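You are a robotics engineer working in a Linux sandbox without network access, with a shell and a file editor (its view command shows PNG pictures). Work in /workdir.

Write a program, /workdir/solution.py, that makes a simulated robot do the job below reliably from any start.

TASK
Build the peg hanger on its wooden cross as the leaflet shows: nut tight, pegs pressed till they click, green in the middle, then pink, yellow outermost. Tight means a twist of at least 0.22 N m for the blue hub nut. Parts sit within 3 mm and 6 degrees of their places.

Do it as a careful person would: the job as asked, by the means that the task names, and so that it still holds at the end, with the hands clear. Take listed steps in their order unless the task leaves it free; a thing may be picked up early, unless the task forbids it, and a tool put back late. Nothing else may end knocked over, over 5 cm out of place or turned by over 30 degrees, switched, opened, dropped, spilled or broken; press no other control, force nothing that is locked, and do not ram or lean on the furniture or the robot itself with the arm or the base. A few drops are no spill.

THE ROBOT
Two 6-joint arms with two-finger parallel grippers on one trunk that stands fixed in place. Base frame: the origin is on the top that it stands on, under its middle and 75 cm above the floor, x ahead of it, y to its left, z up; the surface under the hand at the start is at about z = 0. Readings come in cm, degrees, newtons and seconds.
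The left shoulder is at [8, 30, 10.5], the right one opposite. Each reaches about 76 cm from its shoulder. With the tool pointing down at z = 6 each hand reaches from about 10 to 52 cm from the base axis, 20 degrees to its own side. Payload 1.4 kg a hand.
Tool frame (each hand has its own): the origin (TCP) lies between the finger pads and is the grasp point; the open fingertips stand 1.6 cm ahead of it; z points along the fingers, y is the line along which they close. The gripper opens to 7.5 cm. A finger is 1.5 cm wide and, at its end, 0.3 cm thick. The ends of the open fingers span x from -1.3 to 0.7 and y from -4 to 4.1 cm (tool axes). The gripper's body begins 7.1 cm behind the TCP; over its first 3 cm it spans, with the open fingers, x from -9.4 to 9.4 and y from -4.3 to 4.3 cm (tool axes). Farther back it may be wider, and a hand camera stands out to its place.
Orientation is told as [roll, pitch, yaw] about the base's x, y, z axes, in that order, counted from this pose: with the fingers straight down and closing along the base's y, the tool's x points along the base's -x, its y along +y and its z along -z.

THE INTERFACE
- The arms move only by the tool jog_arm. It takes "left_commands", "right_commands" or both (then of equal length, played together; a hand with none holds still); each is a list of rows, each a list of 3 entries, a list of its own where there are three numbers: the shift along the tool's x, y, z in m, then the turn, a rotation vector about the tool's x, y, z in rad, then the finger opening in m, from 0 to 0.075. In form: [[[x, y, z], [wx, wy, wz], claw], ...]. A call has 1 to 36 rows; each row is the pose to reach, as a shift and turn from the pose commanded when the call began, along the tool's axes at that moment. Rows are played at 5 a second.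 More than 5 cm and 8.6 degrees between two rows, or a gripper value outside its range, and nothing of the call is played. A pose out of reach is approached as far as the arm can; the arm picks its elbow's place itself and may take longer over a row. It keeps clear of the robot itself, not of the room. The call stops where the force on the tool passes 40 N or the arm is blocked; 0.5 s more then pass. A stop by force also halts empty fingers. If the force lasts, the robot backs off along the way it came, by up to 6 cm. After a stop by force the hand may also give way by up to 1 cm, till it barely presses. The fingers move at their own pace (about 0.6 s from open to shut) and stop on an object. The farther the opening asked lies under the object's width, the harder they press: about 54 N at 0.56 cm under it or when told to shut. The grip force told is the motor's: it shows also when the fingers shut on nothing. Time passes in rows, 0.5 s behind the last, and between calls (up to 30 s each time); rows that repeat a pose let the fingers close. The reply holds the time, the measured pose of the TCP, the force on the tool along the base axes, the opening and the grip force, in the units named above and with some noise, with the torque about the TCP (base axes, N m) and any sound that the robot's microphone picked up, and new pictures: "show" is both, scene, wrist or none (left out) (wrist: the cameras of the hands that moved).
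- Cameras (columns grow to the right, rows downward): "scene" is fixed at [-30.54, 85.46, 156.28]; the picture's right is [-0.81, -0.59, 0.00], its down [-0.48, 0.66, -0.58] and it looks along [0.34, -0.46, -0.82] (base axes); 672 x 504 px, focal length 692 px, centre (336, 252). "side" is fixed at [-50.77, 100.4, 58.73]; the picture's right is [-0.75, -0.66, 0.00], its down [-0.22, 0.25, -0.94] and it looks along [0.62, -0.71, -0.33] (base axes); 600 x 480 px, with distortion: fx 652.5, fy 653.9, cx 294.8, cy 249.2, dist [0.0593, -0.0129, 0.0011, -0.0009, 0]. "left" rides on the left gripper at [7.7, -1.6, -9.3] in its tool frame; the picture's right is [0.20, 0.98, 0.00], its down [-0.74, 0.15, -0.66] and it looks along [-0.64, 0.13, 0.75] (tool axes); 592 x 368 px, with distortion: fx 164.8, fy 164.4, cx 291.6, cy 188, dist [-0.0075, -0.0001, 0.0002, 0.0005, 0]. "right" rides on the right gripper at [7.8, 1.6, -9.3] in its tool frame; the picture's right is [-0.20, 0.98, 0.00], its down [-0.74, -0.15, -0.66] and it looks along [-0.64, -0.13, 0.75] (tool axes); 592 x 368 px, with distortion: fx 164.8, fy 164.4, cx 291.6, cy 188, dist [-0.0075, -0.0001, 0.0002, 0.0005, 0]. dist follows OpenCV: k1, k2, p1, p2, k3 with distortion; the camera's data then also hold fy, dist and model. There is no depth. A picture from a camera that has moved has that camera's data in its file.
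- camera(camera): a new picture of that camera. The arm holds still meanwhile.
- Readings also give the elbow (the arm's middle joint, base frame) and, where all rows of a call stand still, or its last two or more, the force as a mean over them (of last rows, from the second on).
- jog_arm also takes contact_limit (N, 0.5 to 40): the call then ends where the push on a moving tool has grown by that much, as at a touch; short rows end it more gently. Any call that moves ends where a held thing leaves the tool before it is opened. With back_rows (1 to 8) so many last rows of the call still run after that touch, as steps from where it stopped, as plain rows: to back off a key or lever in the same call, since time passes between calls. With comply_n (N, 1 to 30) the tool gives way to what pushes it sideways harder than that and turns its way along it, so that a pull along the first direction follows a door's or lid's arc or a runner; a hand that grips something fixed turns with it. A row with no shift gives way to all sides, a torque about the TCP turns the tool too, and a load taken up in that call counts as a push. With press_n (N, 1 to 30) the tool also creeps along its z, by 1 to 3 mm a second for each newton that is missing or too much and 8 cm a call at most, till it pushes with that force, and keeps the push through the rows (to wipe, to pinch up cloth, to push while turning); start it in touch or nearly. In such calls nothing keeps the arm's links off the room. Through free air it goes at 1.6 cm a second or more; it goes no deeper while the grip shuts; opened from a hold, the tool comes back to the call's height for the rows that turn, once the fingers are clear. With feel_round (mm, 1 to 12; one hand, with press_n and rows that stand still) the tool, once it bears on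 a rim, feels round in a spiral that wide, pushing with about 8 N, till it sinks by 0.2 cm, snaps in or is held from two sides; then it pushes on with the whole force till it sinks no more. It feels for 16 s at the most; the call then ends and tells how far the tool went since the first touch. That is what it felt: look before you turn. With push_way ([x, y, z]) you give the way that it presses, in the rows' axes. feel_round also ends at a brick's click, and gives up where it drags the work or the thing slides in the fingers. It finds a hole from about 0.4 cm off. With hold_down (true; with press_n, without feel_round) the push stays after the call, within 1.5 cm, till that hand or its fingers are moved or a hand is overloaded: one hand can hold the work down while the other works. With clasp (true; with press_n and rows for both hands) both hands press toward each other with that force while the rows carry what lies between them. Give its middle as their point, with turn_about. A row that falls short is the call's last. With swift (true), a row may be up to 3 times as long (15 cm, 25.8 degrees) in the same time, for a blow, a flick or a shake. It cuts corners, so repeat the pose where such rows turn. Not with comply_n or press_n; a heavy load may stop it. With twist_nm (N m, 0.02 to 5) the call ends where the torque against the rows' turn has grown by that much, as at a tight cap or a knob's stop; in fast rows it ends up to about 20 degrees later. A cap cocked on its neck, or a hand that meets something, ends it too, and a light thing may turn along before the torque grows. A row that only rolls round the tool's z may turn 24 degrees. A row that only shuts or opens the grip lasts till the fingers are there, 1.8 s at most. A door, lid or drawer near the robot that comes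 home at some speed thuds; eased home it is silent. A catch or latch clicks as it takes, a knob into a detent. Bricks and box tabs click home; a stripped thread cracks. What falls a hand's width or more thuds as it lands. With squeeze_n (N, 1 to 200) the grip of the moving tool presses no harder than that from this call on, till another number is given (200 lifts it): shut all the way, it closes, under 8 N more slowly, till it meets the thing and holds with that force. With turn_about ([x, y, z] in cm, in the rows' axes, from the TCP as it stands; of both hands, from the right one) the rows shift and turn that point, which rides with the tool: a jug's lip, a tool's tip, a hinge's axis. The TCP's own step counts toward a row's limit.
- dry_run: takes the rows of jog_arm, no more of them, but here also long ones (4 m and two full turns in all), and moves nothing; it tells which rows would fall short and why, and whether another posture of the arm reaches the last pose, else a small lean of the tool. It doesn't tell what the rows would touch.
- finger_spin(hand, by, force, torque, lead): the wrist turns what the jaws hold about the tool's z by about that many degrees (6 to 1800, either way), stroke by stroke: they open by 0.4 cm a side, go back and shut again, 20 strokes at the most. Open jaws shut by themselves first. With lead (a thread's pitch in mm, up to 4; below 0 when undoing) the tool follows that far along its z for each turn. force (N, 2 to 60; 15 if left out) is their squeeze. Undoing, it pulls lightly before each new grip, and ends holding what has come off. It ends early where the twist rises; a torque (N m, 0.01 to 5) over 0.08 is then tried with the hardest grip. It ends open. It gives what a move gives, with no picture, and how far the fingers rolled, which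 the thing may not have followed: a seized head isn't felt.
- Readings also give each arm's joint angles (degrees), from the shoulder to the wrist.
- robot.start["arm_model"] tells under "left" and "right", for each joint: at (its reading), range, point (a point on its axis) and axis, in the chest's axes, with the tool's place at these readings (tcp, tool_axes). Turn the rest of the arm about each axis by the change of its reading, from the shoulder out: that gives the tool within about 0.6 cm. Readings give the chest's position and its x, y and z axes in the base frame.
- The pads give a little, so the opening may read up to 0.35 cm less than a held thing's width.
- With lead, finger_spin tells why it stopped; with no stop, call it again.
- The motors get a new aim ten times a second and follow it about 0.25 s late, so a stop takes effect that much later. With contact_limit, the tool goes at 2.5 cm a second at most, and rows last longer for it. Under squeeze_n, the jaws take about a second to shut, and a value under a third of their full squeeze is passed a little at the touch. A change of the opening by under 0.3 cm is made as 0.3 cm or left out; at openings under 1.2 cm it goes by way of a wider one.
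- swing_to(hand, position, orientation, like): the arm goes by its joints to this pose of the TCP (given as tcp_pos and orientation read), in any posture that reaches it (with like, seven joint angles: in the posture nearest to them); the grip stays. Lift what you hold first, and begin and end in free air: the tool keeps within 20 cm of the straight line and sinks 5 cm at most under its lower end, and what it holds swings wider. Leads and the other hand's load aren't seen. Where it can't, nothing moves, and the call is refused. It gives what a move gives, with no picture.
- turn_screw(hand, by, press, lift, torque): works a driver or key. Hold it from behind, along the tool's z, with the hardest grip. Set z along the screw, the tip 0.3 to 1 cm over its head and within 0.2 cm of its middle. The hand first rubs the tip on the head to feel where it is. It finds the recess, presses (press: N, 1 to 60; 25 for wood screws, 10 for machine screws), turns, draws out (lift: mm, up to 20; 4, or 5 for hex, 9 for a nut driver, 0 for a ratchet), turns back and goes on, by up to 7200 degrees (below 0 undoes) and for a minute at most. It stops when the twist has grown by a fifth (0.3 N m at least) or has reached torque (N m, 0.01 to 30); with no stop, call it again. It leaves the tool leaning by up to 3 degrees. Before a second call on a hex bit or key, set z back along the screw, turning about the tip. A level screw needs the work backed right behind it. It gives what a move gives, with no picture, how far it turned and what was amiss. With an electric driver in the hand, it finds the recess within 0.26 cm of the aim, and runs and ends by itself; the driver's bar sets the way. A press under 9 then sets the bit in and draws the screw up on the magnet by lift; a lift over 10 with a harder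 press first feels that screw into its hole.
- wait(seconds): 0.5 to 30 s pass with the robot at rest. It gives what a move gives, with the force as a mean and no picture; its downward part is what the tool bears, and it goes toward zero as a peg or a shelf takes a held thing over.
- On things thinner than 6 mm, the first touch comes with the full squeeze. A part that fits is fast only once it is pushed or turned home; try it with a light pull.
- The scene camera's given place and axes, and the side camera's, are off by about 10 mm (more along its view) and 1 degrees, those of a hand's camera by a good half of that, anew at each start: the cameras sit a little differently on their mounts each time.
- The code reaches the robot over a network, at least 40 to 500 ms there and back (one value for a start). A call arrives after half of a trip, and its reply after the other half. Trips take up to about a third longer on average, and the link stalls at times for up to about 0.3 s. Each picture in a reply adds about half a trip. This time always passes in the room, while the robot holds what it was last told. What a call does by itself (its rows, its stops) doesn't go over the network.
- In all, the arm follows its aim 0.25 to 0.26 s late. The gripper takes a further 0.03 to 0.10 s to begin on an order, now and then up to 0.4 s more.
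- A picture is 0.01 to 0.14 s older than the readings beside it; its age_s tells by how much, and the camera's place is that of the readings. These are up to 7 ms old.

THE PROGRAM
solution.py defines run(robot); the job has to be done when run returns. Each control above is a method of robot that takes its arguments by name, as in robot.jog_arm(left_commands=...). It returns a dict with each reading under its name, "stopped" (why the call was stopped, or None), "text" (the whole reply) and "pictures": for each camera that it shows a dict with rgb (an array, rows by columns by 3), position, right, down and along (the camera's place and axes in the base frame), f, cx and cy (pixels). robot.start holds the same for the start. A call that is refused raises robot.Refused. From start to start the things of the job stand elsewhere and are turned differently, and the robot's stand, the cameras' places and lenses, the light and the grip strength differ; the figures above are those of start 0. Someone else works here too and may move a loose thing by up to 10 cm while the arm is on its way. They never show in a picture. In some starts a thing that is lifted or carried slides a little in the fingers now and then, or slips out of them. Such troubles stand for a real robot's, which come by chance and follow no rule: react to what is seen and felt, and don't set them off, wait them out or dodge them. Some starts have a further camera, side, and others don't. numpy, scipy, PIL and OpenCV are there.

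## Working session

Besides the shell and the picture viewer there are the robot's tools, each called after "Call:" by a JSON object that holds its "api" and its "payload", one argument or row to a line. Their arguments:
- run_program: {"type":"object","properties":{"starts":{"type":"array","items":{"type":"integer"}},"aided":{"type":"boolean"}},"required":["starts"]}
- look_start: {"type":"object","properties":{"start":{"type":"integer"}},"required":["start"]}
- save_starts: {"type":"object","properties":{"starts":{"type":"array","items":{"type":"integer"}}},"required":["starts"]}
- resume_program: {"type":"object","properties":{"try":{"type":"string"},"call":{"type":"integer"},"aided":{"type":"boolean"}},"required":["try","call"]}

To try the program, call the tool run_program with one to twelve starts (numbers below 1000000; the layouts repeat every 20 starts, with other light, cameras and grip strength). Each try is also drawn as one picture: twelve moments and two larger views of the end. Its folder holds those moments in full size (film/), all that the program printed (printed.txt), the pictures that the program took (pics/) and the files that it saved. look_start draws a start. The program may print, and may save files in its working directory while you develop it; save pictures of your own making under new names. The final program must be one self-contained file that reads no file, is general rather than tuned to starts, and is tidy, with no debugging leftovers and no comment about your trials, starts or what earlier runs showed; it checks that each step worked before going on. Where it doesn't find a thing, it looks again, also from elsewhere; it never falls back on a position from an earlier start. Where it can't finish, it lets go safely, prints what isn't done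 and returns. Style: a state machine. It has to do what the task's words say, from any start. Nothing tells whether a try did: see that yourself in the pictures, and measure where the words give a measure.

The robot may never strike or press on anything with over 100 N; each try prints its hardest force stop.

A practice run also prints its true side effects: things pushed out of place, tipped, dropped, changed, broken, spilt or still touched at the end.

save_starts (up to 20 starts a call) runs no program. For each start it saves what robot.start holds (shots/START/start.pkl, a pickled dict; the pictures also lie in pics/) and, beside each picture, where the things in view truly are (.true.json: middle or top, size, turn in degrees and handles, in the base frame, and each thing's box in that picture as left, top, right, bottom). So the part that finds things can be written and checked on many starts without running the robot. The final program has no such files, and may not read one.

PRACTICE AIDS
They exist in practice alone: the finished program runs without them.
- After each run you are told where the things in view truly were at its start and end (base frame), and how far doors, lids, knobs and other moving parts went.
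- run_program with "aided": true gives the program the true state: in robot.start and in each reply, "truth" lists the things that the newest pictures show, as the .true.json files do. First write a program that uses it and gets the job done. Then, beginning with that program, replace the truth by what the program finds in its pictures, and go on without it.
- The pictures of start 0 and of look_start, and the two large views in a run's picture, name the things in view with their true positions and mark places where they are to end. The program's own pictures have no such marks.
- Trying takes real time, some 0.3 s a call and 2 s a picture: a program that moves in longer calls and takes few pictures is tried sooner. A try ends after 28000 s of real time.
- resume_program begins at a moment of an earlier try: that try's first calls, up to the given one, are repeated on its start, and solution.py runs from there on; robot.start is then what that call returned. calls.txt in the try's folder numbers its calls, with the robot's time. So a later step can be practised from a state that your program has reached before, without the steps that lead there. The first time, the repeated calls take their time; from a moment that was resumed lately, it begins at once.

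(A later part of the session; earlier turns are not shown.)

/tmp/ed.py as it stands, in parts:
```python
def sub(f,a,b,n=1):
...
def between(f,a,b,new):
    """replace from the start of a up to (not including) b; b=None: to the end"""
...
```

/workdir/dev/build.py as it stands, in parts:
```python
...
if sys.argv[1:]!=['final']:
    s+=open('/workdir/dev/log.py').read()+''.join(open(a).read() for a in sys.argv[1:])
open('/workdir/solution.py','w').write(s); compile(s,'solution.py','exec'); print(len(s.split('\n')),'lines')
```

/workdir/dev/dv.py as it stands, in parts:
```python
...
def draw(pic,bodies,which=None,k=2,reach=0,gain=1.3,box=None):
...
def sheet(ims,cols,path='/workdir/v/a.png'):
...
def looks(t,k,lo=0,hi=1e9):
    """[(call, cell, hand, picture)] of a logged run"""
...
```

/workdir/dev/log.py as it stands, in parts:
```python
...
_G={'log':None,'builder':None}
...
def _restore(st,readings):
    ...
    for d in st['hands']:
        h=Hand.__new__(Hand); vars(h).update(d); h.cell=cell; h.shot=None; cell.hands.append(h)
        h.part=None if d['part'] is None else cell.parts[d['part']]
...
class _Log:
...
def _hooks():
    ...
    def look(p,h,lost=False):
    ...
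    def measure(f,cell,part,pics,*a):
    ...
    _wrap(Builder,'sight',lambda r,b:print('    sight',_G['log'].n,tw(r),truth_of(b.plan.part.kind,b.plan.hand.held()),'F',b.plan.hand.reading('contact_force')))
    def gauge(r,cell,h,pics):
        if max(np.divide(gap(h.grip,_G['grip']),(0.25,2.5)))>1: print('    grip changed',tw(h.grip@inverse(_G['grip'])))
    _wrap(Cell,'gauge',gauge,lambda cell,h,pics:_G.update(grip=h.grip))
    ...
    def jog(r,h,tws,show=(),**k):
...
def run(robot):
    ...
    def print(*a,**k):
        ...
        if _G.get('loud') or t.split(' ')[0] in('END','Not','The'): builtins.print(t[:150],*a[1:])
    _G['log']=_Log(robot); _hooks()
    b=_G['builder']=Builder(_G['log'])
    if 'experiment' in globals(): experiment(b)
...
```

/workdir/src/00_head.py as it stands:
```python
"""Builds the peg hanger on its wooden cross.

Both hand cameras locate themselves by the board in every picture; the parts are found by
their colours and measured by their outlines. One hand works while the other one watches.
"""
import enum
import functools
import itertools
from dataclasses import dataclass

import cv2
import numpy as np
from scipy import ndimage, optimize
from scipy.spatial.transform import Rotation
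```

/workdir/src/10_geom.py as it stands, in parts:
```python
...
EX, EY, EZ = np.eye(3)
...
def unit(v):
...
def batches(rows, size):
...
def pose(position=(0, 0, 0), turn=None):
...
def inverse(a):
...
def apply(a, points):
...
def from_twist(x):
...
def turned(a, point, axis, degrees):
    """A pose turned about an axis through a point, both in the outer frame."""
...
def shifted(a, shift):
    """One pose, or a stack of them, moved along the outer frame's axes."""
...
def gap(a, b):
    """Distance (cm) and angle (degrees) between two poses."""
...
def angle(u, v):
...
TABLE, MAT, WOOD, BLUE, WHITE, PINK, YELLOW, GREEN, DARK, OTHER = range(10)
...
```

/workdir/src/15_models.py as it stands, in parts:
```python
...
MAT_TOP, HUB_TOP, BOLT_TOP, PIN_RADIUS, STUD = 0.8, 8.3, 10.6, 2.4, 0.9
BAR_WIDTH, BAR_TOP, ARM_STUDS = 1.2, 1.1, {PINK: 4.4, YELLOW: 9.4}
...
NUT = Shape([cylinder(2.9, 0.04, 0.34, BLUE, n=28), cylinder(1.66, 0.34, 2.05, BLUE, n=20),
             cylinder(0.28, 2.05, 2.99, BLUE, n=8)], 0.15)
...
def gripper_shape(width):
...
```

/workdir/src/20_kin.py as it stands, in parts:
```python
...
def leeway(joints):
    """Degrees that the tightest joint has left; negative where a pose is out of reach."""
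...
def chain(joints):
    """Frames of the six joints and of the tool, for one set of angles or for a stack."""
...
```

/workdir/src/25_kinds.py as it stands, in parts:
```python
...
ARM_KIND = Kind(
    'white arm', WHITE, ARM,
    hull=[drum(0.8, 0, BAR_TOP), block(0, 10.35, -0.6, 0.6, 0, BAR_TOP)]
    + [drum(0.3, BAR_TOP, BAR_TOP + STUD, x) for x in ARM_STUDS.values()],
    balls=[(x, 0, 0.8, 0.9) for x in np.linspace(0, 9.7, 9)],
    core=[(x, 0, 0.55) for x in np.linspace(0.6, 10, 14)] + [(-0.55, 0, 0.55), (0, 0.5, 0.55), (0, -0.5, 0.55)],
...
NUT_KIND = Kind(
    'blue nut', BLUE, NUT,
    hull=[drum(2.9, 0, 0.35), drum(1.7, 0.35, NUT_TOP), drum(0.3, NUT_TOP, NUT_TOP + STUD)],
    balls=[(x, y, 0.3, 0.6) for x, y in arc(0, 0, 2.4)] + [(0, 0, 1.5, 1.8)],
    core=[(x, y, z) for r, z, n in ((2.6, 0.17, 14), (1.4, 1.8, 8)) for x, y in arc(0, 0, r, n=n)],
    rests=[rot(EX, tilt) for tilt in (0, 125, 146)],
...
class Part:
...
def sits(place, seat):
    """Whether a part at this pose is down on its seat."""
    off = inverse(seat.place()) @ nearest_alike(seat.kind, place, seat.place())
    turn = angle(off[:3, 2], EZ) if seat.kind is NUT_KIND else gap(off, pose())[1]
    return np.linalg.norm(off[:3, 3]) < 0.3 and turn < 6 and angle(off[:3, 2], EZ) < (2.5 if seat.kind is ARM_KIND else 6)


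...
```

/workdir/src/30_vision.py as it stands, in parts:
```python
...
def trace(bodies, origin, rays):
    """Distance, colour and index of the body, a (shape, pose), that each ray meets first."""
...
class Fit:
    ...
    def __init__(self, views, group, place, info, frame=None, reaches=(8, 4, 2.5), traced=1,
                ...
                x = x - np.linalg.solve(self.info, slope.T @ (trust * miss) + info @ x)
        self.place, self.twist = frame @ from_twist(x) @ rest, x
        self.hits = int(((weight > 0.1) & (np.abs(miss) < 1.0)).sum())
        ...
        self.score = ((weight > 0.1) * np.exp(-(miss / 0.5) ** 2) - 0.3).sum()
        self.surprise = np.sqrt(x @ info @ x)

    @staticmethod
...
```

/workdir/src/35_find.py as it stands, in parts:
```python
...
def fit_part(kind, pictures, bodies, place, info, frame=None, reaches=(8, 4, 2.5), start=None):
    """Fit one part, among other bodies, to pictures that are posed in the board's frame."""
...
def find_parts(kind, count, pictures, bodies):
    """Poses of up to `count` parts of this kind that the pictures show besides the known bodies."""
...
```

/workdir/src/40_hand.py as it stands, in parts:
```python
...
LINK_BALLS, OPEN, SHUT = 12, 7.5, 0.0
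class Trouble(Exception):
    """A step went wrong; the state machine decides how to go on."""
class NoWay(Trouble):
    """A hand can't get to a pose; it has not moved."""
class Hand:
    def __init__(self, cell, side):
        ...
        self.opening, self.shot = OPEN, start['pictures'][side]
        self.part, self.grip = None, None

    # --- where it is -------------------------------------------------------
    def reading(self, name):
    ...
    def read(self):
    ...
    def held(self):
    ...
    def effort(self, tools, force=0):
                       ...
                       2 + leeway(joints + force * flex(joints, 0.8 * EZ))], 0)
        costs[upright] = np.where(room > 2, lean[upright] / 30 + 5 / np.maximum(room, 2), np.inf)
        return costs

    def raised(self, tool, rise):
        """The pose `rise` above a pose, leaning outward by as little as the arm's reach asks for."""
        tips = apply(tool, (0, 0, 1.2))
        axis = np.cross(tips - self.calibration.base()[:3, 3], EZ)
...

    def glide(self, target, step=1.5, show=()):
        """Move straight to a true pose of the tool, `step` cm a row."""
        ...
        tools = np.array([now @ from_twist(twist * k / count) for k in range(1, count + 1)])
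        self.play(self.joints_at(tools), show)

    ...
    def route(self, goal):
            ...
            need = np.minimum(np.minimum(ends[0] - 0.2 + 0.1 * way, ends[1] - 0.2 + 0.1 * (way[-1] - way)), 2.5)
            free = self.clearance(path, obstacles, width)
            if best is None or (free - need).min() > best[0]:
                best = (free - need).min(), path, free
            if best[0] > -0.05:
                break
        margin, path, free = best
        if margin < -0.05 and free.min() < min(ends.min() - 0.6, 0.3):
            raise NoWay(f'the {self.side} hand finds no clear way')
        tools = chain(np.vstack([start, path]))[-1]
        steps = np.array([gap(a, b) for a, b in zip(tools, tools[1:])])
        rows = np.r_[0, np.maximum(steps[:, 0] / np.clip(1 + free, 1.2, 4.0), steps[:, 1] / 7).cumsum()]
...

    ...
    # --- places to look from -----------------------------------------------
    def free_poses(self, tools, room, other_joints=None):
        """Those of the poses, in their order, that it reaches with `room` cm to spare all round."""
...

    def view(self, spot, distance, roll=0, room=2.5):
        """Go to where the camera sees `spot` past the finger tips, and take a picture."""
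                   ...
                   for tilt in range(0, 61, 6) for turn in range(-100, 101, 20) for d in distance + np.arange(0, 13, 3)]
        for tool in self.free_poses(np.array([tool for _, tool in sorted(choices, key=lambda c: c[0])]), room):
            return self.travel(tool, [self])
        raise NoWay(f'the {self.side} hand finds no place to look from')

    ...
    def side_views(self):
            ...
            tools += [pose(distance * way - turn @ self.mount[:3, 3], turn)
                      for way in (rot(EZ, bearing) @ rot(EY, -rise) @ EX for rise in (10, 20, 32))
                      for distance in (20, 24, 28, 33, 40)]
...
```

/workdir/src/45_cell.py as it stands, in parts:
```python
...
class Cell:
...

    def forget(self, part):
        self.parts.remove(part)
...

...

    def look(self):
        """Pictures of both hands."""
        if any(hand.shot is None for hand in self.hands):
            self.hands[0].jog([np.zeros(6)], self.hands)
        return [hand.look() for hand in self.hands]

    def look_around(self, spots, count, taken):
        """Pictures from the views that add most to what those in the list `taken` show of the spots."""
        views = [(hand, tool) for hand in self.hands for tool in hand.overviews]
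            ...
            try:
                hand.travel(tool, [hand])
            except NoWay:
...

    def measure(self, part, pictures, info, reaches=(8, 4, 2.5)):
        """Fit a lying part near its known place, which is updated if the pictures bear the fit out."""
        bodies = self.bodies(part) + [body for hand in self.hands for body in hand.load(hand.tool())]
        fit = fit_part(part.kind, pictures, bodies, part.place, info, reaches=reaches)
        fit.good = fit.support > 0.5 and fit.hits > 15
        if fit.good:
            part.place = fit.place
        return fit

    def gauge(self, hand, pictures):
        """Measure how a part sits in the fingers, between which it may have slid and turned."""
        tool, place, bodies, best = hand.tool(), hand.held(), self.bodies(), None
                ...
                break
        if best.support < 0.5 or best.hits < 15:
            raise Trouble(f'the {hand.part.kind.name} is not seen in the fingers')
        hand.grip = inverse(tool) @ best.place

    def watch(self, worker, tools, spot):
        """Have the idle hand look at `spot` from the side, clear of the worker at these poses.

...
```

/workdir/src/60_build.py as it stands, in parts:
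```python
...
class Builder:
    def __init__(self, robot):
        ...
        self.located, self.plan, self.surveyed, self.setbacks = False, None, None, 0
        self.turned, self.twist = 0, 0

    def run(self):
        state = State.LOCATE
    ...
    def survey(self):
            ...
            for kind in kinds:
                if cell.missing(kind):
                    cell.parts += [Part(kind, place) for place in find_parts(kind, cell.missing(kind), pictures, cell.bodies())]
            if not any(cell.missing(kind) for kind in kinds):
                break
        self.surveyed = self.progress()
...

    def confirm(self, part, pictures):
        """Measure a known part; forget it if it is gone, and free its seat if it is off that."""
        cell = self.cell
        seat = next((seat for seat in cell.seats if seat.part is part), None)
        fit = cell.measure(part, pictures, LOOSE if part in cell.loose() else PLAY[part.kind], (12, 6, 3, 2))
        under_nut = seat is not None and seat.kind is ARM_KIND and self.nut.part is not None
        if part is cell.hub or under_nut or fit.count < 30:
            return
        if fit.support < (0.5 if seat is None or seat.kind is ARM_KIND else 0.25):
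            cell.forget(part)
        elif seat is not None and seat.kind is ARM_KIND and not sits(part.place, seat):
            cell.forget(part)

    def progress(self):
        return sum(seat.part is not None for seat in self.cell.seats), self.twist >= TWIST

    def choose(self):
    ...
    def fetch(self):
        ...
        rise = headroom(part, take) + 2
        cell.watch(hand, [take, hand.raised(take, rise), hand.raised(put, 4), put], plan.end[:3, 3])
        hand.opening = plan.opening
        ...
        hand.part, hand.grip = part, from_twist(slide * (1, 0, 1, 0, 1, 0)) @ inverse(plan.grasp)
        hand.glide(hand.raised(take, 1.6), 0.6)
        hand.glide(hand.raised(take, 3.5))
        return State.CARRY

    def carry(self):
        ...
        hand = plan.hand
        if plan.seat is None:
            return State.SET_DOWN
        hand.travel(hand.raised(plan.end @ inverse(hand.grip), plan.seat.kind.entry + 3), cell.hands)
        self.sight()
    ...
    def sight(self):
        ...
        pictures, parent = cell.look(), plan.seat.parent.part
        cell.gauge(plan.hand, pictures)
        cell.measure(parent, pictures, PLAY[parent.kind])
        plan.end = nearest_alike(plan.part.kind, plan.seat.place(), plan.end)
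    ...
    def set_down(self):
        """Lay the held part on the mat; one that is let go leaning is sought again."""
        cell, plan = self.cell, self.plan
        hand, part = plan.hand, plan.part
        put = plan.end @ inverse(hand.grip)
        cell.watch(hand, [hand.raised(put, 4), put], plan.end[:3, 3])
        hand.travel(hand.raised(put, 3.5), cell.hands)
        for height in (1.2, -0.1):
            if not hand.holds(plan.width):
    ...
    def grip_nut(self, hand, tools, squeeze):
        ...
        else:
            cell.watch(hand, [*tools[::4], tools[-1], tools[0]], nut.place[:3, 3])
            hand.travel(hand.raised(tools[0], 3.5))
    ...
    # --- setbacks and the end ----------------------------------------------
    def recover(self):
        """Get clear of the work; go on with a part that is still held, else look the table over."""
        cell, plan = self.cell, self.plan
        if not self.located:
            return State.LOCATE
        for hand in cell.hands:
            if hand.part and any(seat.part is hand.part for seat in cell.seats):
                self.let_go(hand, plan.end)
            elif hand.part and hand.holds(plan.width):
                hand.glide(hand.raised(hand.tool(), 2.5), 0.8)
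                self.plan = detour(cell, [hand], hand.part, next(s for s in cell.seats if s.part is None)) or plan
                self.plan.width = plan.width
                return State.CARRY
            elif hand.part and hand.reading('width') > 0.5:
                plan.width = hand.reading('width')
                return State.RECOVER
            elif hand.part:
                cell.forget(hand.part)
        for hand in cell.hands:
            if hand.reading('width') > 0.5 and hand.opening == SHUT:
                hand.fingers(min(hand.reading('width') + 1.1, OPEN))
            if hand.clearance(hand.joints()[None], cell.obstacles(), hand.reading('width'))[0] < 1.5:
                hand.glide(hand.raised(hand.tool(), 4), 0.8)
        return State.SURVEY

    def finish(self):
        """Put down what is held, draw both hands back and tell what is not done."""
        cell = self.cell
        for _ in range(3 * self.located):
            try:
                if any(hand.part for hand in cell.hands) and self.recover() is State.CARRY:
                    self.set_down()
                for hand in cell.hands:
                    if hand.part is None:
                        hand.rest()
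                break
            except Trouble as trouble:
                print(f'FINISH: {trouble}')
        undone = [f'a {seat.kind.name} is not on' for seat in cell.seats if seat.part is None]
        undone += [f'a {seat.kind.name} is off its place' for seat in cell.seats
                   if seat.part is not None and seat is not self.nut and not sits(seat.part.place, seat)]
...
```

View /workdir/v/a.png

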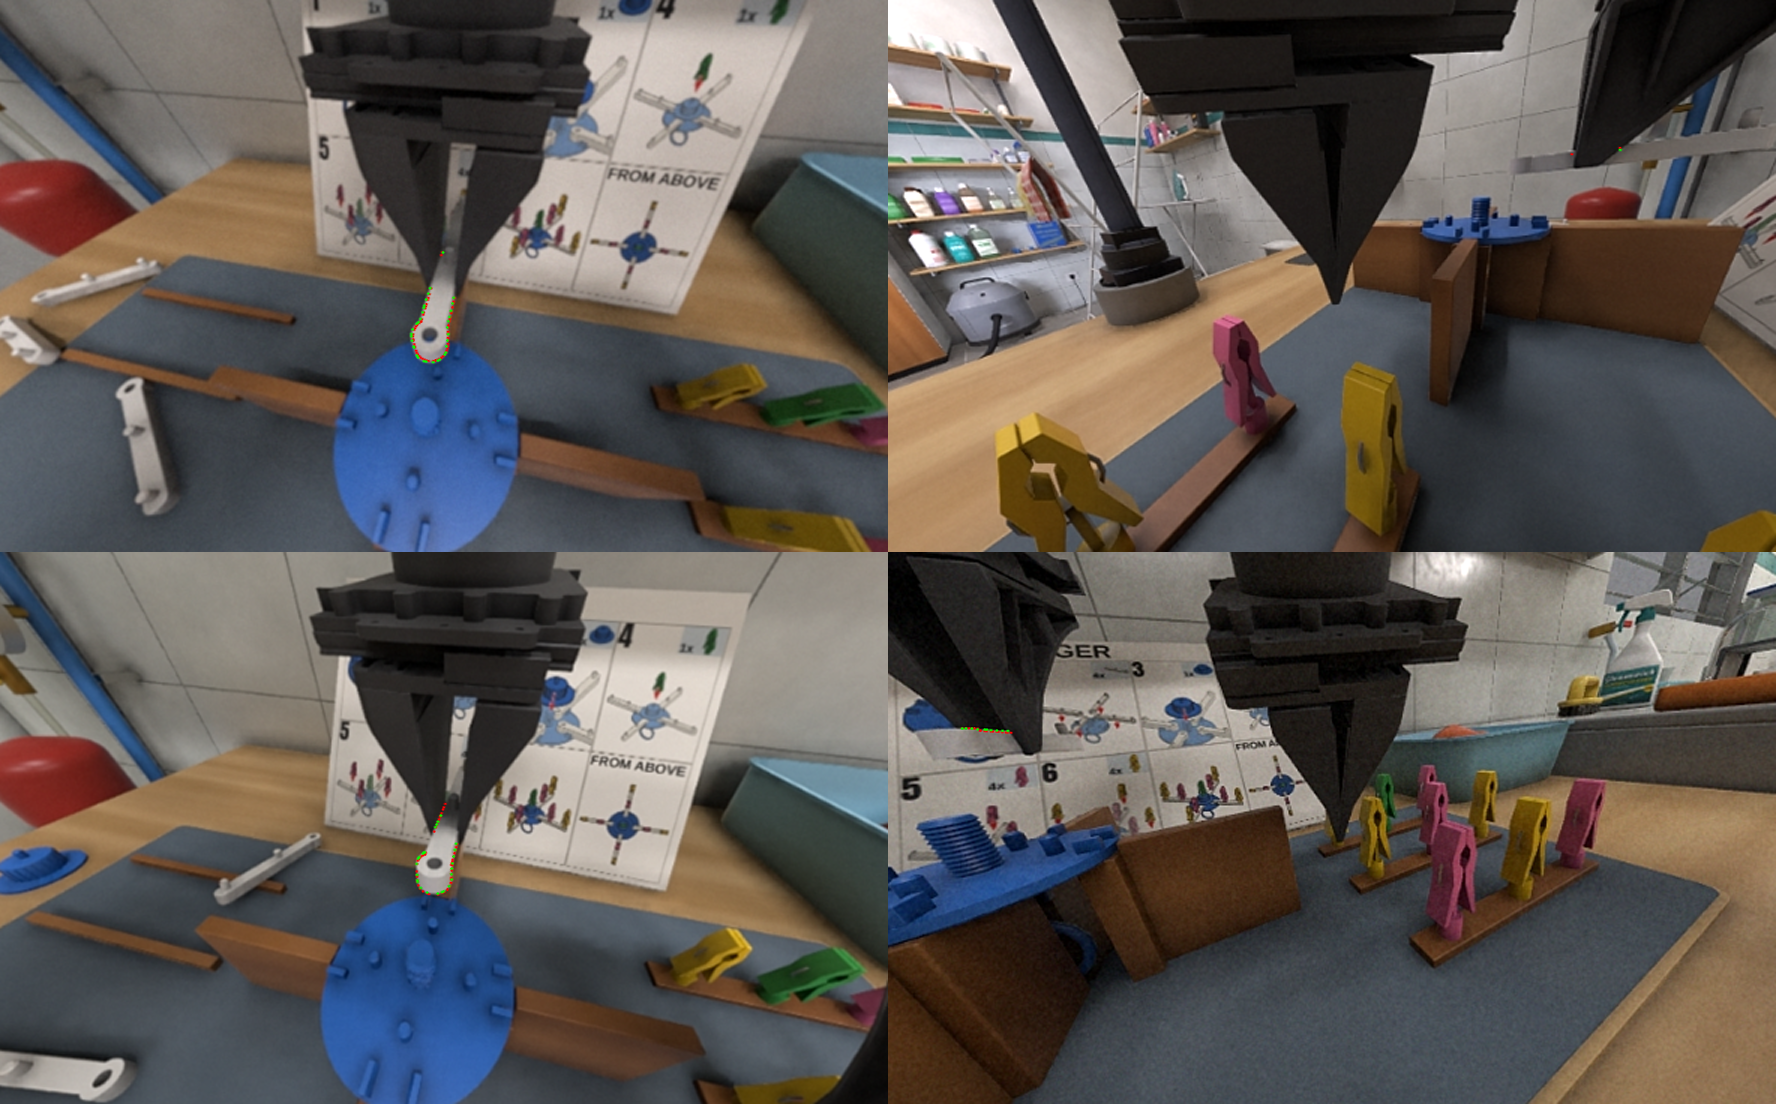

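```bash
cd /workdir; export OMP_NUM_THREADS=1; cp -r src /tmp/src_before_fix; cat > /tmp/e.py <<'E'
exec(open('/workdir/dev/ed.py').read())
# --- Fit: good as a property
sub('src/30_vision.py',"""        self.surprise = np.sqrt(x @ info @ x)
""","""        self.good = self.support > 0.5 and self.hits > 15
""")
sub('src/30_vision.py',"self.place, self.twist = frame @ from_twist(x) @ rest, x","self.place = frame @ from_twist(x) @ rest")
sub('src/25_kinds.py',"""    turn = angle(off[:3, 2], EZ) if seat.kind is NUT_KIND else gap(off, pose())[1]
    return np.linalg.norm(off[:3, 3]) < 0.3 and turn < 6 and angle(off[:3, 2], EZ) < (2.5 if seat.kind is ARM_KIND else 6)
""","""    shift, turn = gap(off, pose())
    if seat.kind is NUT_KIND:
        shift, turn = np.hypot(*off[:2, 3]) + max(off[2, 3], 0), angle(off[:3, 2], EZ)
    return shift < 0.3 and turn < 6 and (seat.kind is not ARM_KIND or angle(off[:3, 2], EZ) < 2.5)
""")
# --- hand
sub('src/40_hand.py',"""        self.part, self.grip = None, None
""","""        self.part, self.grip = None, None
        self.shunned = []  # tool poses at which something has gone wrong
""")
sub('src/40_hand.py',"""np.maximum(room, 2), np.inf)
        return costs
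""","""np.maximum(room, 2), np.inf)
        for tool in self.shunned:
            off = ((tools - tool) ** 2).sum(-2)
            costs += 3 * np.exp(-off[..., :3].sum(-1) / 0.3 - off[..., 3] / 4)
        return costs
""")
between('src/40_hand.py',"            free = self.clearance(path, obstacles, width)\n","        tools = chain(np.vstack([start, path]))[-1]","""            free = self.clearance(path, obstacles, width)
            margin = (free - need).min()
            if (free > np.minimum(need, 1.3) - 0.15).all() and (best is None or margin > best[0]):
                best = margin, path, free
            if margin > -0.05:
                break
        if best is None:
            raise NoWay(f'the {self.side} hand finds no clear way')
        _, path, free = best
""")
sub('src/40_hand.py',"for rise in (10, 20, 32))","for rise in (22, 32, 42))")
# --- cell
between('src/45_cell.py',"    def measure(self","    def gauge",'''    def measure(self, part, pictures, info, reaches=(8, 4, 2.5)):
        """Fit a lying part near its known place, which is updated if the pictures bear the fit out."""
        bodies = self.bodies(part) + [body for hand in self.hands for body in hand.load(hand.tool())]
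        fit = fit_part(part.kind, pictures, bodies, part.place, info, reaches=reaches)
        if fit.good:
            part.place = fit.place
        return fit

''')
between('src/45_cell.py',"    def look(self):","    def look_around",'''    def look(self):
        """Pictures of both hands, but for one that can't be located while the other can."""
        if any(hand.shot is None for hand in self.hands):
            self.hands[0].jog([np.zeros(6)], self.hands)
        pictures = [hand.look() for hand in self.hands]
        return [picture for picture, hand in zip(pictures, self.hands) if picture.located or hand.part] or pictures

''')
sub('src/45_cell.py','''between which it may have slid and turned."""''','''between which it may have slid; False if it isn't seen."""''')
sub('src/45_cell.py',"""        if best.support < 0.5 or best.hits < 15:
            raise Trouble(f'the {hand.part.kind.name} is not seen in the fingers')
        hand.grip = inverse(tool) @ best.place
""","""        if best.good:
            hand.grip = inverse(tool) @ best.place
        return best.good
""")
between('src/45_cell.py',"    def watch(",None,'''    def watch(self, worker, tools, points):
        """Have the idle hand look at these points from the side, clear of the worker at these poses.

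        The last of the poses is that in which the worker is to be watched.
        """
        hand, spot = self.other(worker), points.mean(0)
        hand.opening = SHUT
        views = np.concatenate([hand.tool()[None], shifted(hand.side_views, spot)])
        cameras = views @ hand.mount
        lines = spot - cameras[:, :3, 3]
        seen = np.einsum('nij,ni->nj', cameras[:, :3, :3], lines)
        costs = (np.linalg.norm(lines, axis=1) / 4 - 3 * np.abs(unit(lines) @ tools[-1][:3, 1])
                 - 2 * unit(lines)[:, 2] - 1.5 * (np.arange(len(views)) == 0))
        fit = (np.abs(seen[:, :2]) < seen[:, 2:] * (1.4, 0.85)).all(1) & (views[:, 2, 3] > 10.5)
        order = [k for k in np.argsort(costs) if fit[k]]
        bodies, choices = self.bodies(worker.part) + [(gripper_shape(BAR_WIDTH), tools[-1])], []
        for k in itertools.islice(hand.free_poses(views, order, 2.5, worker.joints_at(np.array(tools))), 80):
            sights = points - cameras[k, :3, 3]
            depth, colour, _ = trace(bodies + [(gripper_shape(SHUT), views[k])], cameras[k, :3, 3], unit(sights))
            shown = (depth > np.linalg.norm(sights, axis=1) - 0.5) * np.where(colour == OTHER, 0.4, 1)
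            choices.append((costs[k] - 8 * shown.mean(), k))
        for _, k in sorted(choices)[:6]:
            if k == 0:
                return
            if hand.clearance(hand.joints_at(views[k:k + 1]), self.obstacles(), SHUT)[0] < 1:
                worker.rest()
            with contextlib.suppress(NoWay):
                return hand.travel(views[k])
        hand.rest()
''')
sub('src/00_head.py',"import enum\n","import contextlib\nimport enum\n")
between('src/40_hand.py',"    def free_poses(","    def view(",'''    def free_poses(self, tools, order, room, other_joints=None):
        """Those of the numbers in `order` whose poses it reaches with `room` cm to spare all round."""
        joints, obstacles, order = self.joints_at(tools), self.cell.obstacles(), np.array(order, int)
        for some in batches(order[leeway(joints[order]) > 4], 20):
            yield from some[self.clearance(joints[some], obstacles, self.opening, other_joints) > room]

''')
between('src/40_hand.py',"        for tool in self.free_poses(","        raise NoWay(f'the {self.side} hand finds no place",'''        costs, tools = (np.array(column) for column in zip(*choices))
        for k in self.free_poses(tools, np.argsort(costs, kind='stable'), room):
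            return self.travel(tools[k], [self])
''')
# --- plan
sub('src/50_plan.py','''is let go

''','''is let go

    def points(self):
        """Where the part is on the last of its way down."""
        return np.vstack([apply(shifted(self.end, rise * EZ), self.part.kind.core) for rise in (1.4, 3.5)])

''')
# --- builder
sub('src/60_build.py',"cell.watch(hand, [take, hand.raised(take, rise), hand.raised(put, 4), put], plan.end[:3, 3])","cell.watch(hand, [take, hand.raised(take, rise), put, hand.raised(put, 4), hand.raised(put, 1.5)], plan.points())")
sub('src/60_build.py',"cell.watch(hand, [hand.raised(put, 4), put], plan.end[:3, 3])","cell.watch(hand, [put, hand.raised(put, 4), hand.raised(put, 1.5)], plan.points())")
sub('src/60_build.py',"cell.watch(hand, [*tools[::4], tools[-1], tools[0]], nut.place[:3, 3])","cell.watch(hand, [*tools[::4], tools[-1], tools[0]], apply(nut.place, NUT_KIND.core))")
sub('src/60_build.py',"""                if cell.missing(kind):
                    cell.parts += [Part(kind, place) for place in find_parts(kind, cell.missing(kind), pictures, cell.bodies())]
""","""                if cell.missing(kind):
                    for place in find_parts(kind, cell.missing(kind), pictures, cell.bodies()):
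                        cell.add(Part(kind, place))
""")
sub('src/45_cell.py',"    def forget(",'''    def add(self, part):
        """Take note of a part that has been found, loose or on a seat."""
        self.parts.append(part)
        for seat in self.seats:
            if seat.kind is part.kind and seat.part is None and seat.parent.part and sits(part.place, seat):
                seat.part = part

    def forget(''')
between('src/60_build.py',"    def confirm(","    def progress(",'''    def confirm(self, part, pictures):
        """Measure a known part; forget it if it is gone, and free its seat if it is off that."""
        cell = self.cell
        seat = next((seat for seat in cell.seats if seat.part is part), None)
        fit = cell.measure(part, pictures, LOOSE if part in cell.loose() else PLAY[part.kind], (12, 6, 3, 2))
        free_arm = seat is not None and seat.kind is ARM_KIND and self.nut.part is None
        if part is cell.hub or fit.count < 30 or any(child.parent is seat and child.part for child in cell.seats):
            return
        if seat is None or free_arm:
            gone = fit.support < (0.45 if len(pictures) > 2 else 0.3) or free_arm and not sits(part.place, seat)
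        else:
            gone = fit.support < 0.25 and seat.kind is not ARM_KIND
        if gone:
            cell.forget(part)

''')
sub('src/60_build.py',"""        cell.gauge(plan.hand, pictures)
""","""        if not cell.gauge(plan.hand, pictures):
            raise Trouble(f'the {plan.part.kind.name} is not seen in the fingers')
""")
sub('src/60_build.py',"""        self.turned, self.twist = 0, 0

    def run""","""        self.turned, self.twist, self.mishaps = 0, 0, 0

    def run""")
sub('src/60_build.py',"""        hand.glide(hand.raised(take, 1.6), 0.6)
""","""        self.mishaps = 0
        hand.glide(hand.raised(take, 1.6), 0.6)
""")
between('src/60_build.py',"    def recover(","        undone = [",'''    def recover(self):
        """Get clear of the work; lay down a part that is still held, else look the table over."""
        cell, plan = self.cell, self.plan
        if not self.located:
            return State.LOCATE
        for hand in cell.hands:
            if hand.part and any(seat.part is hand.part for seat in cell.seats):
                self.let_go(hand, plan.end)
            elif hand.part and hand.reading('width') > 0.5:
                return self.recover_with_part(hand)
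            elif hand.part:
                cell.forget(hand.part)
            elif plan and plan.hand is hand:
                hand.shunned.append(plan.part.place @ plan.grasp)
        for hand in cell.hands:
            if hand.reading('width') > 0.5 and hand.opening == SHUT:
                hand.fingers(min(hand.reading('width') + 1.1, OPEN))
            if hand.clearance(hand.joints()[None], cell.obstacles(), hand.reading('width'))[0] < 1.5:
                hand.glide(hand.raised(hand.tool(), 4), 0.8)
        return State.SURVEY

    def recover_with_part(self, hand):
        """Lay the part on the mat; failing that where it was taken, and at last on whatever is below."""
        cell, part = self.cell, hand.part
        self.mishaps += 1
        if self.mishaps > 4:
            with contextlib.suppress(Trouble):
                hand.glide(shifted(hand.tool(), (MAT_TOP - hand.held()[2, 3]) * EZ), 0.5, contact_limit=10)
            self.let_go(hand, hand.held())
            cell.forget(part)
            return State.SURVEY
        hand.shunned.append(self.plan.end @ inverse(hand.grip))
        if hand.clearance(hand.joints()[None], cell.obstacles(), hand.reading('width'))[0] < 1.5:
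            hand.glide(hand.raised(hand.tool(), 2.5), 0.8)
        back = Plan(0, hand, part, None, inverse(hand.grip), hand.reading('width'), OPEN, part.place)
        seat = next(seat for seat in cell.seats if seat.part is None)
        self.plan = self.mishaps < 3 and detour(cell, [hand], part, seat) or back
        return State.SET_DOWN

    def finish(self):
        """Put down what is held, draw both hands back and tell what is not done."""
        cell = self.cell
        for _ in range(7 * self.located):
            try:
                if self.recover() is State.SET_DOWN:
                    self.set_down()
                for hand in cell.hands:
                    hand.rest()
                break
            except Trouble as trouble:
                print(f'FINISH: {trouble}')
''')
sub('src/40_hand.py',"def glide(self, target, step=1.5, show=()):","def glide(self, target, step=1.5, show=(), **options):")
sub('src/40_hand.py',"self.play(self.joints_at(tools), show)","self.play(self.joints_at(tools), show, **options)")
sub('src/60_build.py',"""        if plan.seat is None:
            return State.SET_DOWN
        hand.travel""","""        hand.travel""")
sub('src/60_build.py',"""        hand.glide(hand.raised(take, 3.5))
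        return State.CARRY""","""        hand.glide(hand.raised(take, 3.5))
        return State.CARRY if plan.seat else State.SET_DOWN""")
# dev
sub('dev/log.py',"    _G['log']=_Log(robot); _hooks()\n","    _G['log']=_Log(robot); _hooks(); globals()['MAX_SETBACKS']=8\n")
sub('dev/log.py',"if max(np.divide(gap(h.grip,_G['grip']),(0.25,2.5)))>1:","if not r: print('    gauge failed',_G['log'].n)\n        if max(np.divide(gap(h.grip,_G['grip']),(0.25,2.5)))>1:")
sub('dev/log.py',"vars(h).update(d);","h.shunned=[]; vars(h).update(d);")
E
python /tmp/e.py; python dev/build.py; (timeout 560 python dev/mock.py 13 > /tmp/m13.txt 2>&1 &); timeout 560 python dev/mock.py 4 > /tmp/m4.txt 2>&1; tail -3 /tmp/m4.txt /tmp/m13.txt | cut -c1-200
```

```text
2057 linestail: option used in invalid context -- 3
```

```bash
for f in /tmp/m4.txt /tmp/m13.txt; do tail -n 4 $f | cut -c1-200; grep -c . $f; grep -E '^[A-Z_]+:' $f | sort | uniq -c; done
```

```text
      yellow peg [  6.54 -19.01   4.48] y91.0 t0.8 | off [ 0.04 -0.01 -0.02] y-90 t0 
      white arm [-7.14  0.17  9.31] y178.1 t0.3 | off [0.01 0.   0.01] y178 t0 seat [0.   0.   0.03] [ 0.2 -0.1 -1.9]
END t=654 calls=282 cpu=371 rss=270 setbacks=8.3 {'TIGHTEN: the nut is not seen on the bolt': 1, 'SCREW: the nut is not seen on the bolt': 7}
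robot s 654.1999999999997 real 460.52004623413086
275
      7 SCREW: the nut is not seen on the bolt
      1 TIGHTEN: the nut is not seen on the bolt
      yellow peg [-11.79   0.35  12.5 ] y178.9 t0.3 | off [0.01 0.01 0.  ] y-1 t0 seat [-0.01 -0.01 -0.02] [-0.2  0.4  0.9]
      yellow peg [11.74 -0.36 12.48] y177.9 t1.1 | off [-0.01 -0.   -0.02] y-2 t1 seat [-0.   -0.01 -0.02] [-0.  -1.1  0.1]
END t=645 calls=366 cpu=363 rss=270 setbacks=0.0 {}
robot s 645.1999999999996 real 466.45680379867554
302
```

```bash
cd /workdir; export OMP_NUM_THREADS=1; grep -n -B12 -m1 "nut is not seen" /tmp/m4.txt | cut -c1-170; grep -m4 "measure.*nut" /tmp/m4.txt; cat > dev/t14.py <<'E'
exec(open('/workdir/dev/dv.py').read())
rundir=lambda t,k:'/tmp/mock/%d'%k
n=int(sys.argv[1]); ims=[]
for n,cell,h,p in looks(0,4,n,n):
    nut=[q for q in cell.parts if q.kind is NUT_KIND][0]
    B=[(NUT,nut.place)]+cell.bodies(nut)+p.hands
    ims.append(draw(p,B,[0],1.5,3))
sheet(ims,2)
E
python dev/t14.py $(grep -m1 "measure.*nut" /tmp/m4.txt | awk '{print $2}')
```

```text
131-    turn 194 yaw -12.0 M [0, 0, 0] F [-1.1, 0.2, 0.2] [(np.float64(5.9), 0), (np.float64(11.11), 1)]
132-    turn 195 yaw -61.0 M [0, 0, 0] F [-1.1, 0.2, 0.2] [(np.float64(5.9), 0), (np.float64(11.09), -48)]
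133-SCREW n=196 t=365 cpu=250 
134-    shut 200 3.35 54
135-    turn 201 yaw -5.0 M [0, 0, 0] F [-1.1, 0.2, 0.2] [(np.float64(5.9), 0), (np.float64(11.0), 165)]
136-    turn 202 yaw -61.0 M [0, 0, 0] F [-1.1, 0.2, 0.2] [(np.float64(5.9), 0), (np.float64(10.97), 109)]
137-SCREW n=203 t=379 cpu=253 
138-    shut 207 3.35 54
139-    ! 208 None the torque grew 
140-    turn 208 yaw -5.0 M [0, 0, np.float64(0.21782520505574254)] F [-1.1, 0.2, 0.2] [(np.float64(5.9), 0), (np.float64(10.89), -38)]
141-TIGHTEN n=209 t=390 cpu=257 
142-    measure 211 blue nut sup 0.00/0 [ 0.    0.01 10.88] y0.0 t0.0 | off [ 0.    0.01 -0.01] y-38 t0
143:TIGHTEN: the nut is not seen on the bolt
    measure 13 blue nut sup 0.00/0 [-9.9  18.3   2.29] y-76.4 t0.2 | off [-0.    0.   -0.01] y0 t0
    measure 32 blue nut sup 0.00/0 [-9.9  18.3   2.29] y-76.4 t0.2 | off [-0.    0.   -0.01] y0 t0
    measure 71 blue nut sup 0.00/0 [-9.9  18.3   2.29] y-76.4 t0.2 | off [-0.    0.   -0.01] y0 t0
    measure 211 blue nut sup 0.00/0 [ 0.    0.01 10.88] y0.0 t0.0 | off [ 0.    0.01 -0.01] y-38 t0
```

View /workdir/v/a.png

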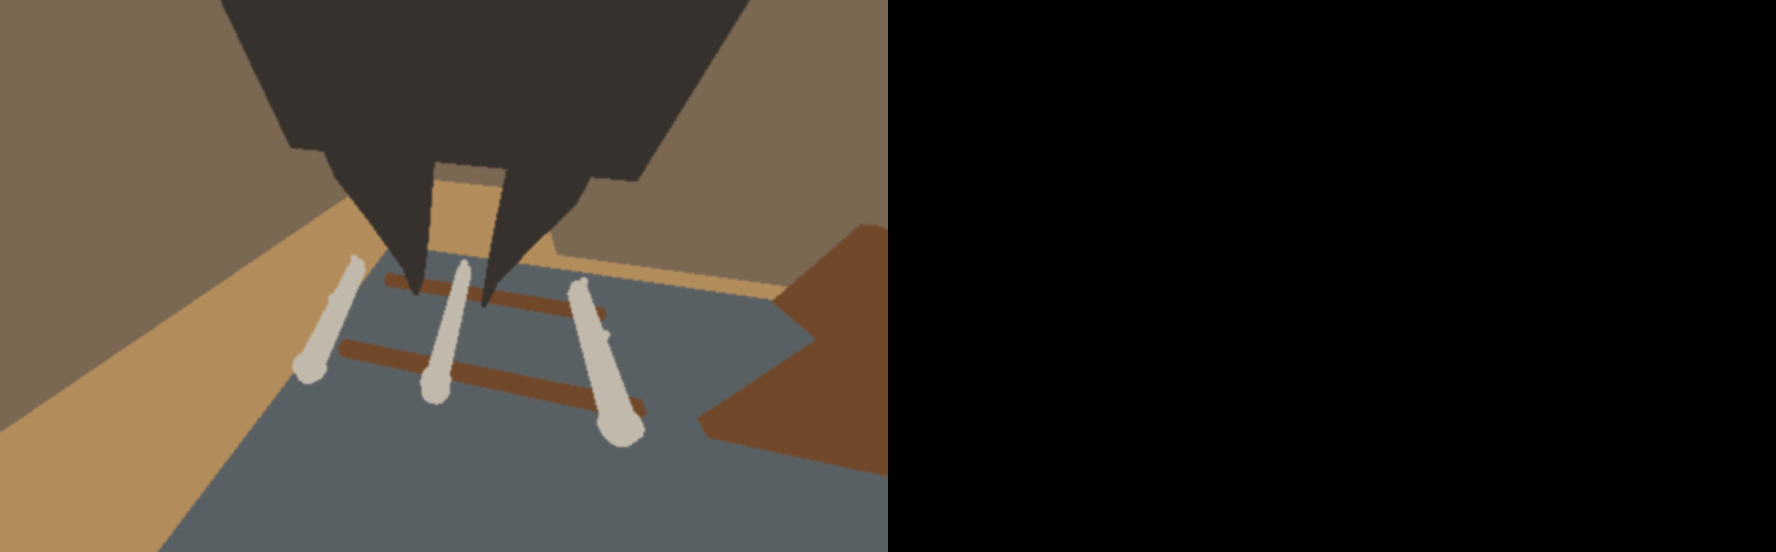

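```bash
cd /workdir; export OMP_NUM_THREADS=1; sed -i 's/draw(p,B,\[0\],1.5,3))/draw(p,B,[0],1.0,3)); print(h.side,p.located,p.pose[:3,3],h.tool()[:3,3],h.joints())/' dev/t14.py; python dev/t14.py 211; sed -n 143,175p /tmp/m4.txt | cut -c1-150
```

```text
left True [-9.18 -2.02 20.2 ] [-0.21 -0.02 11.99] [-50.16  28.4   69.06  77.67   6.48 -52.99]
right True [ 11.12 -19.26  22.73] [15.72 -8.63 18.43] [ 22.47  31.05  51.88  77.56  23.39 -48.43]
TIGHTEN: the nut is not seen on the bolt
RECOVER n=211 t=393 cpu=260 
SURVEY n=212 t=395 cpu=260 
    measure 216 hub sup 1.00/1 [-0.01  0.    5.85] y0.0 t0.0 | off [-0.01  0.   -0.05] y0 t0
    measure 216 blue nut sup 0.00/0 [ 0.    0.01 10.88] y0.0 t0.0 | off [ 0.    0.01 -0.01] y-38 t0
    measure 216 pink peg sup 0.88/8 [ -7.5  -31.     4.51] y-89.9 t0.2 | off [-0.   -0.    0.01] y-90 t0
      hub [-0.01  0.01  5.89] y0.0 t0.0 | off [-0.01  0.01 -0.01] y0 t0 
      white arm [ 7.14 -0.16  9.31] y-2.0 t0.1 | off [ 0.   -0.    0.01] y-2 t0 seat [ 0.03 -0.01  0.03] [-0.  -0.1 -2. ]
      white arm [0.17 7.1  9.27] y88.1 t0.2 | off [ 0.   -0.02 -0.01] y88 t0 seat [-0.05 -0.02  0.  ] [-0.1  0.1 -1.9]
      white arm [-0.16 -7.12  9.29] y-92.0 t0.1 | off [0.   0.02 0.  ] y-92 t0 seat [-0.01  0.01  0.02] [ 0.   0.1 -2. ]
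      blue nut [ 0.    0.01 10.89] y0.0 t0.0 | off [0.   0.01 0.  ] y-38 t0 seat [ 0.01  0.   -1.07] [ 0.  0. -0.]
      white arm [-7.14  0.17  9.31] y178.0 t0.1 | off [0.01 0.   0.01] y178 t0 seat [0.   0.   0.02] [ 0.  -0.1 -2. ]
CHOOSE n=216 t=413 cpu=269 
SCREW n=216 t=413 cpu=269 
    measure 219 hub sup 0.00/2 [-0.    0.    5.85] y0.0 t0.0 | off [-0.    0.   -0.05] y0 t0
    measure 219 blue nut sup 0.00/0 [ 0.    0.01 10.88] y0.0 t0.0 | off [ 0.    0.01 -0.01] y-38 t0
SCREW: the nut is not seen on the bolt
RECOVER n=219 t=423 cpu=274 
SURVEY n=220 t=424 cpu=274 
    measure 226 hub sup 1.00/1 [-0.01  0.    5.85] y0.0 t0.0 | off [-0.01  0.   -0.05] y0 t0
    measure 226 blue nut sup 0.00/0 [ 0.    0.01 10.88] y0.0 t0.0 | off [ 0.    0.01 -0.01] y-38 t0
    measure 226 pink peg sup 1.00/9 [ -7.52 -30.99   4.49] y-89.5 t0.2 | off [-0.02  0.01 -0.01] y-90 t0
      hub [-0.01  0.01  5.89] y0.0 t0.0 | off [-0.01  0.01 -0.01] y0 t0 
      white arm [ 7.12 -0.16  9.31] y-2.1 t0.1 | off [-0.02 -0.    0.01] y-2 t0 seat [0.01 0.   0.03] [-0.  -0.1 -2.1]
      white arm [0.17 7.09 9.27] y88.0 t0.2 | off [ 0.   -0.03 -0.01] y88 t0 seat [-0.06 -0.02  0.  ] [-0.1  0.1 -2. ]
      white arm [-0.16 -7.12  9.3 ] y-92.0 t0.1 | off [-0.    0.02  0.01] y-92 t0 seat [-0.01  0.01  0.02] [ 0.1  0.1 -2. ]
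      blue nut [ 0.    0.01 10.89] y0.0 t0.0 | off [0.   0.01 0.  ] y-38 t0 seat [ 0.01  0.   -1.07] [ 0.  0. -0.]
      white arm [-7.13  0.17  9.31] y178.1 t0.1 | off [0.02 0.   0.01] y178 t0 seat [ 0.   -0.    0.02] [ 0.1 -0.1 -1.9]
CHOOSE n=226 t=450 cpu=285 
SCREW n=226 t=450 cpu=285 
    measure 229 hub sup 0.00/2 [-0.    0.    5.85] y0.0 t0.0 | off [-0.    0.   -0.05] y0 t0
    measure 229 blue nut sup 0.00/0 [ 0.    0.01 10.88] y0.0 t0.0 | off [ 0.    0.01 -0.01] y-38 t0
SCREW: the nut is not seen on the bolt
```

View /workdir/v/a.png

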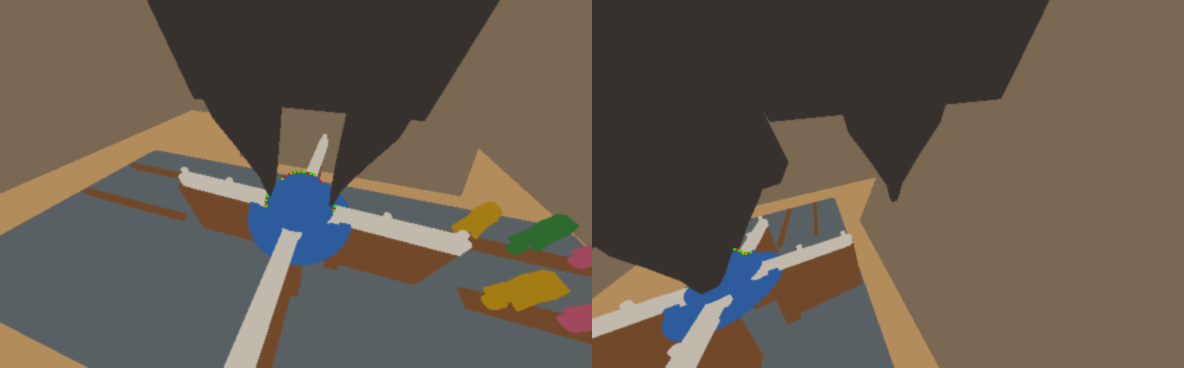

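```bash
cd /workdir; export OMP_NUM_THREADS=1; cat > dev/t15.py <<'E'
exec(open('/workdir/dev/dv.py').read())
rundir=lambda t,k:'/tmp/mock/%d'%k
L=looks(0,4,211,211); cell=L[-1][1]; pics=[p for n,c,h,p in L]
nut=[q for q in cell.parts if q.kind is NUT_KIND][0]
print(nut.place,cell.hub.place,[h.part for h in cell.hands])
for r in ((8,),(8,4),(8,4,2.5)):
    f=fit_part(NUT_KIND,pics,cell.bodies(nut),nut.place,PLAY[NUT_KIND],reaches=r); print(f.place[:3,3],f.support,f.count)
print([ (p.kind.name,p.place[:3,3]) for p in cell.parts])
E
python dev/t15.py; grep -n -A3 "^PRESS" /tmp/m4.txt | tail -n 8; sed -n 95,112p /tmp/m4.txt
```

```text
[[ 0.99 -0.    0.    0.  ]
 [ 0.    1.    0.    0.01]
 [-0.   -0.    1.    9.4 ]
 [ 0.    0.    0.    1.  ]] [[ 1. -0. -0. -0.]
 [ 0.  1.  0. -0.]
 [ 0. -0.  1.  0.]
 [ 0.  0.  0.  1.]] [None, None]
[0.   0.01 9.4 ] 0.0 0
[0.   0.01 9.4 ] 0.0 0
[0.   0.01 9.4 ] 0.0 0
[('hub', array([-0., -0.,  0.])), ('white arm', array([2.41, 0.  , 8.31])), ('white arm', array([0.01, 2.36, 8.28])), ('white arm', array([ 0.01, -2.38,  8.29])), ('blue nut', array([0.  , 0.01, 9.4 ])), ('green peg', array([  6.51, -25.02,   1.42])), ('pink peg', array([ -7.49, -19.  ,   1.4 ])), ('pink peg', array([ -0.43, -25.04,   1.37])), ('pink peg', array([ -7.5 , -30.99,   1.4 ])), ('pink peg', array([  6.57, -31.05,   1.39])), ('yellow peg', array([ -7.48, -25.02,   1.38])), ('yellow peg', array([ -0.48, -31.  ,   1.41])), ('yellow peg', array([ -0.49, -19.  ,   1.4 ])), ('yellow peg', array([  6.54, -19.01,   1.4 ])), ('white arm', array([-2.39,  0.02,  8.3 ]))]
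73-    push 103 F [-1.1, 0.2, 0.2]
74-    push 104 F [-1.1, 0.2, 0.2]
75-    sight 105 [-0.01  0.01 -0.  ] [-0.1 -0.   0. ] [-7.15  0.01  9.3 ] y-180.0 t0.0 | off [ 0. -0. -0.] y-180 t0 F [-1.1, 0.2, 0.2]
--
92:PRESS n=125 t=233 cpu=209 
93-    push 127 F [-1.1, 0.2, 0.2]
94-    push 128 F [-1.1, 0.2, 0.2]
95-    sight 129 [-0.01 -0.01 -0.  ] [-0. -0.  0.] [ 0.01 -0.01 12.  ] y80.0 t0.0 | off [ 0.01 -0.01 -0.  ] y156 t0 F [-1.1, 0.2, 0.2]
    sight 129 [-0.01 -0.01 -0.  ] [-0. -0.  0.] [ 0.01 -0.01 12.  ] y80.0 t0.0 | off [ 0.01 -0.01 -0.  ] y156 t0 F [-1.1, 0.2, 0.2]
CHOOSE n=132 t=240 cpu=216 
SCREW n=132 t=240 cpu=216 
    shut 135 3.35 54
    turn 136 yaw -26.0 M [0, 0, 0] F [-1.1, 0.2, 0.2] [(np.float64(5.9), 0), (np.float64(11.92), 9)]
    turn 137 yaw -47.0 M [0, 0, 0] F [-1.1, 0.2, 0.2] [(np.float64(5.9), 0), (np.float64(11.91), -12)]
SCREW n=139 t=252 cpu=220 
    shut 143 3.35 54
    turn 144 yaw -26.1 M [0, 0, 0] F [-1.1, 0.2, 0.2] [(np.float64(5.9), 0), (np.float64(11.83), -159)]
    turn 145 yaw -47.0 M [0, 0, 0] F [-1.1, 0.2, 0.2] [(np.float64(5.9), 0), (np.float64(11.81), -179)]
SCREW n=147 t=270 cpu=224 
    shut 151 3.35 54
    turn 152 yaw -19.0 M [0, 0, 0] F [-1.1, 0.2, 0.2] [(np.float64(5.9), 0), (np.float64(11.73), 34)]
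    turn 153 yaw -46.9 M [0, 0, 0] F [-1.1, 0.2, 0.2] [(np.float64(5.9), 0), (np.float64(11.72), 6)]
SCREW n=154 t=289 cpu=229 
    shut 158 3.35 54
    turn 159 yaw -19.0 M [0, 0, 0] F [-1.1, 0.2, 0.2] [(np.float64(5.9), 0), (np.float64(11.63), -141)]
    turn 160 yaw -53.9 M [0, 0, 0] F [-1.1, 0.2, 0.2] [(np.float64(5.9), 0), (np.float64(11.62), -176)]
```

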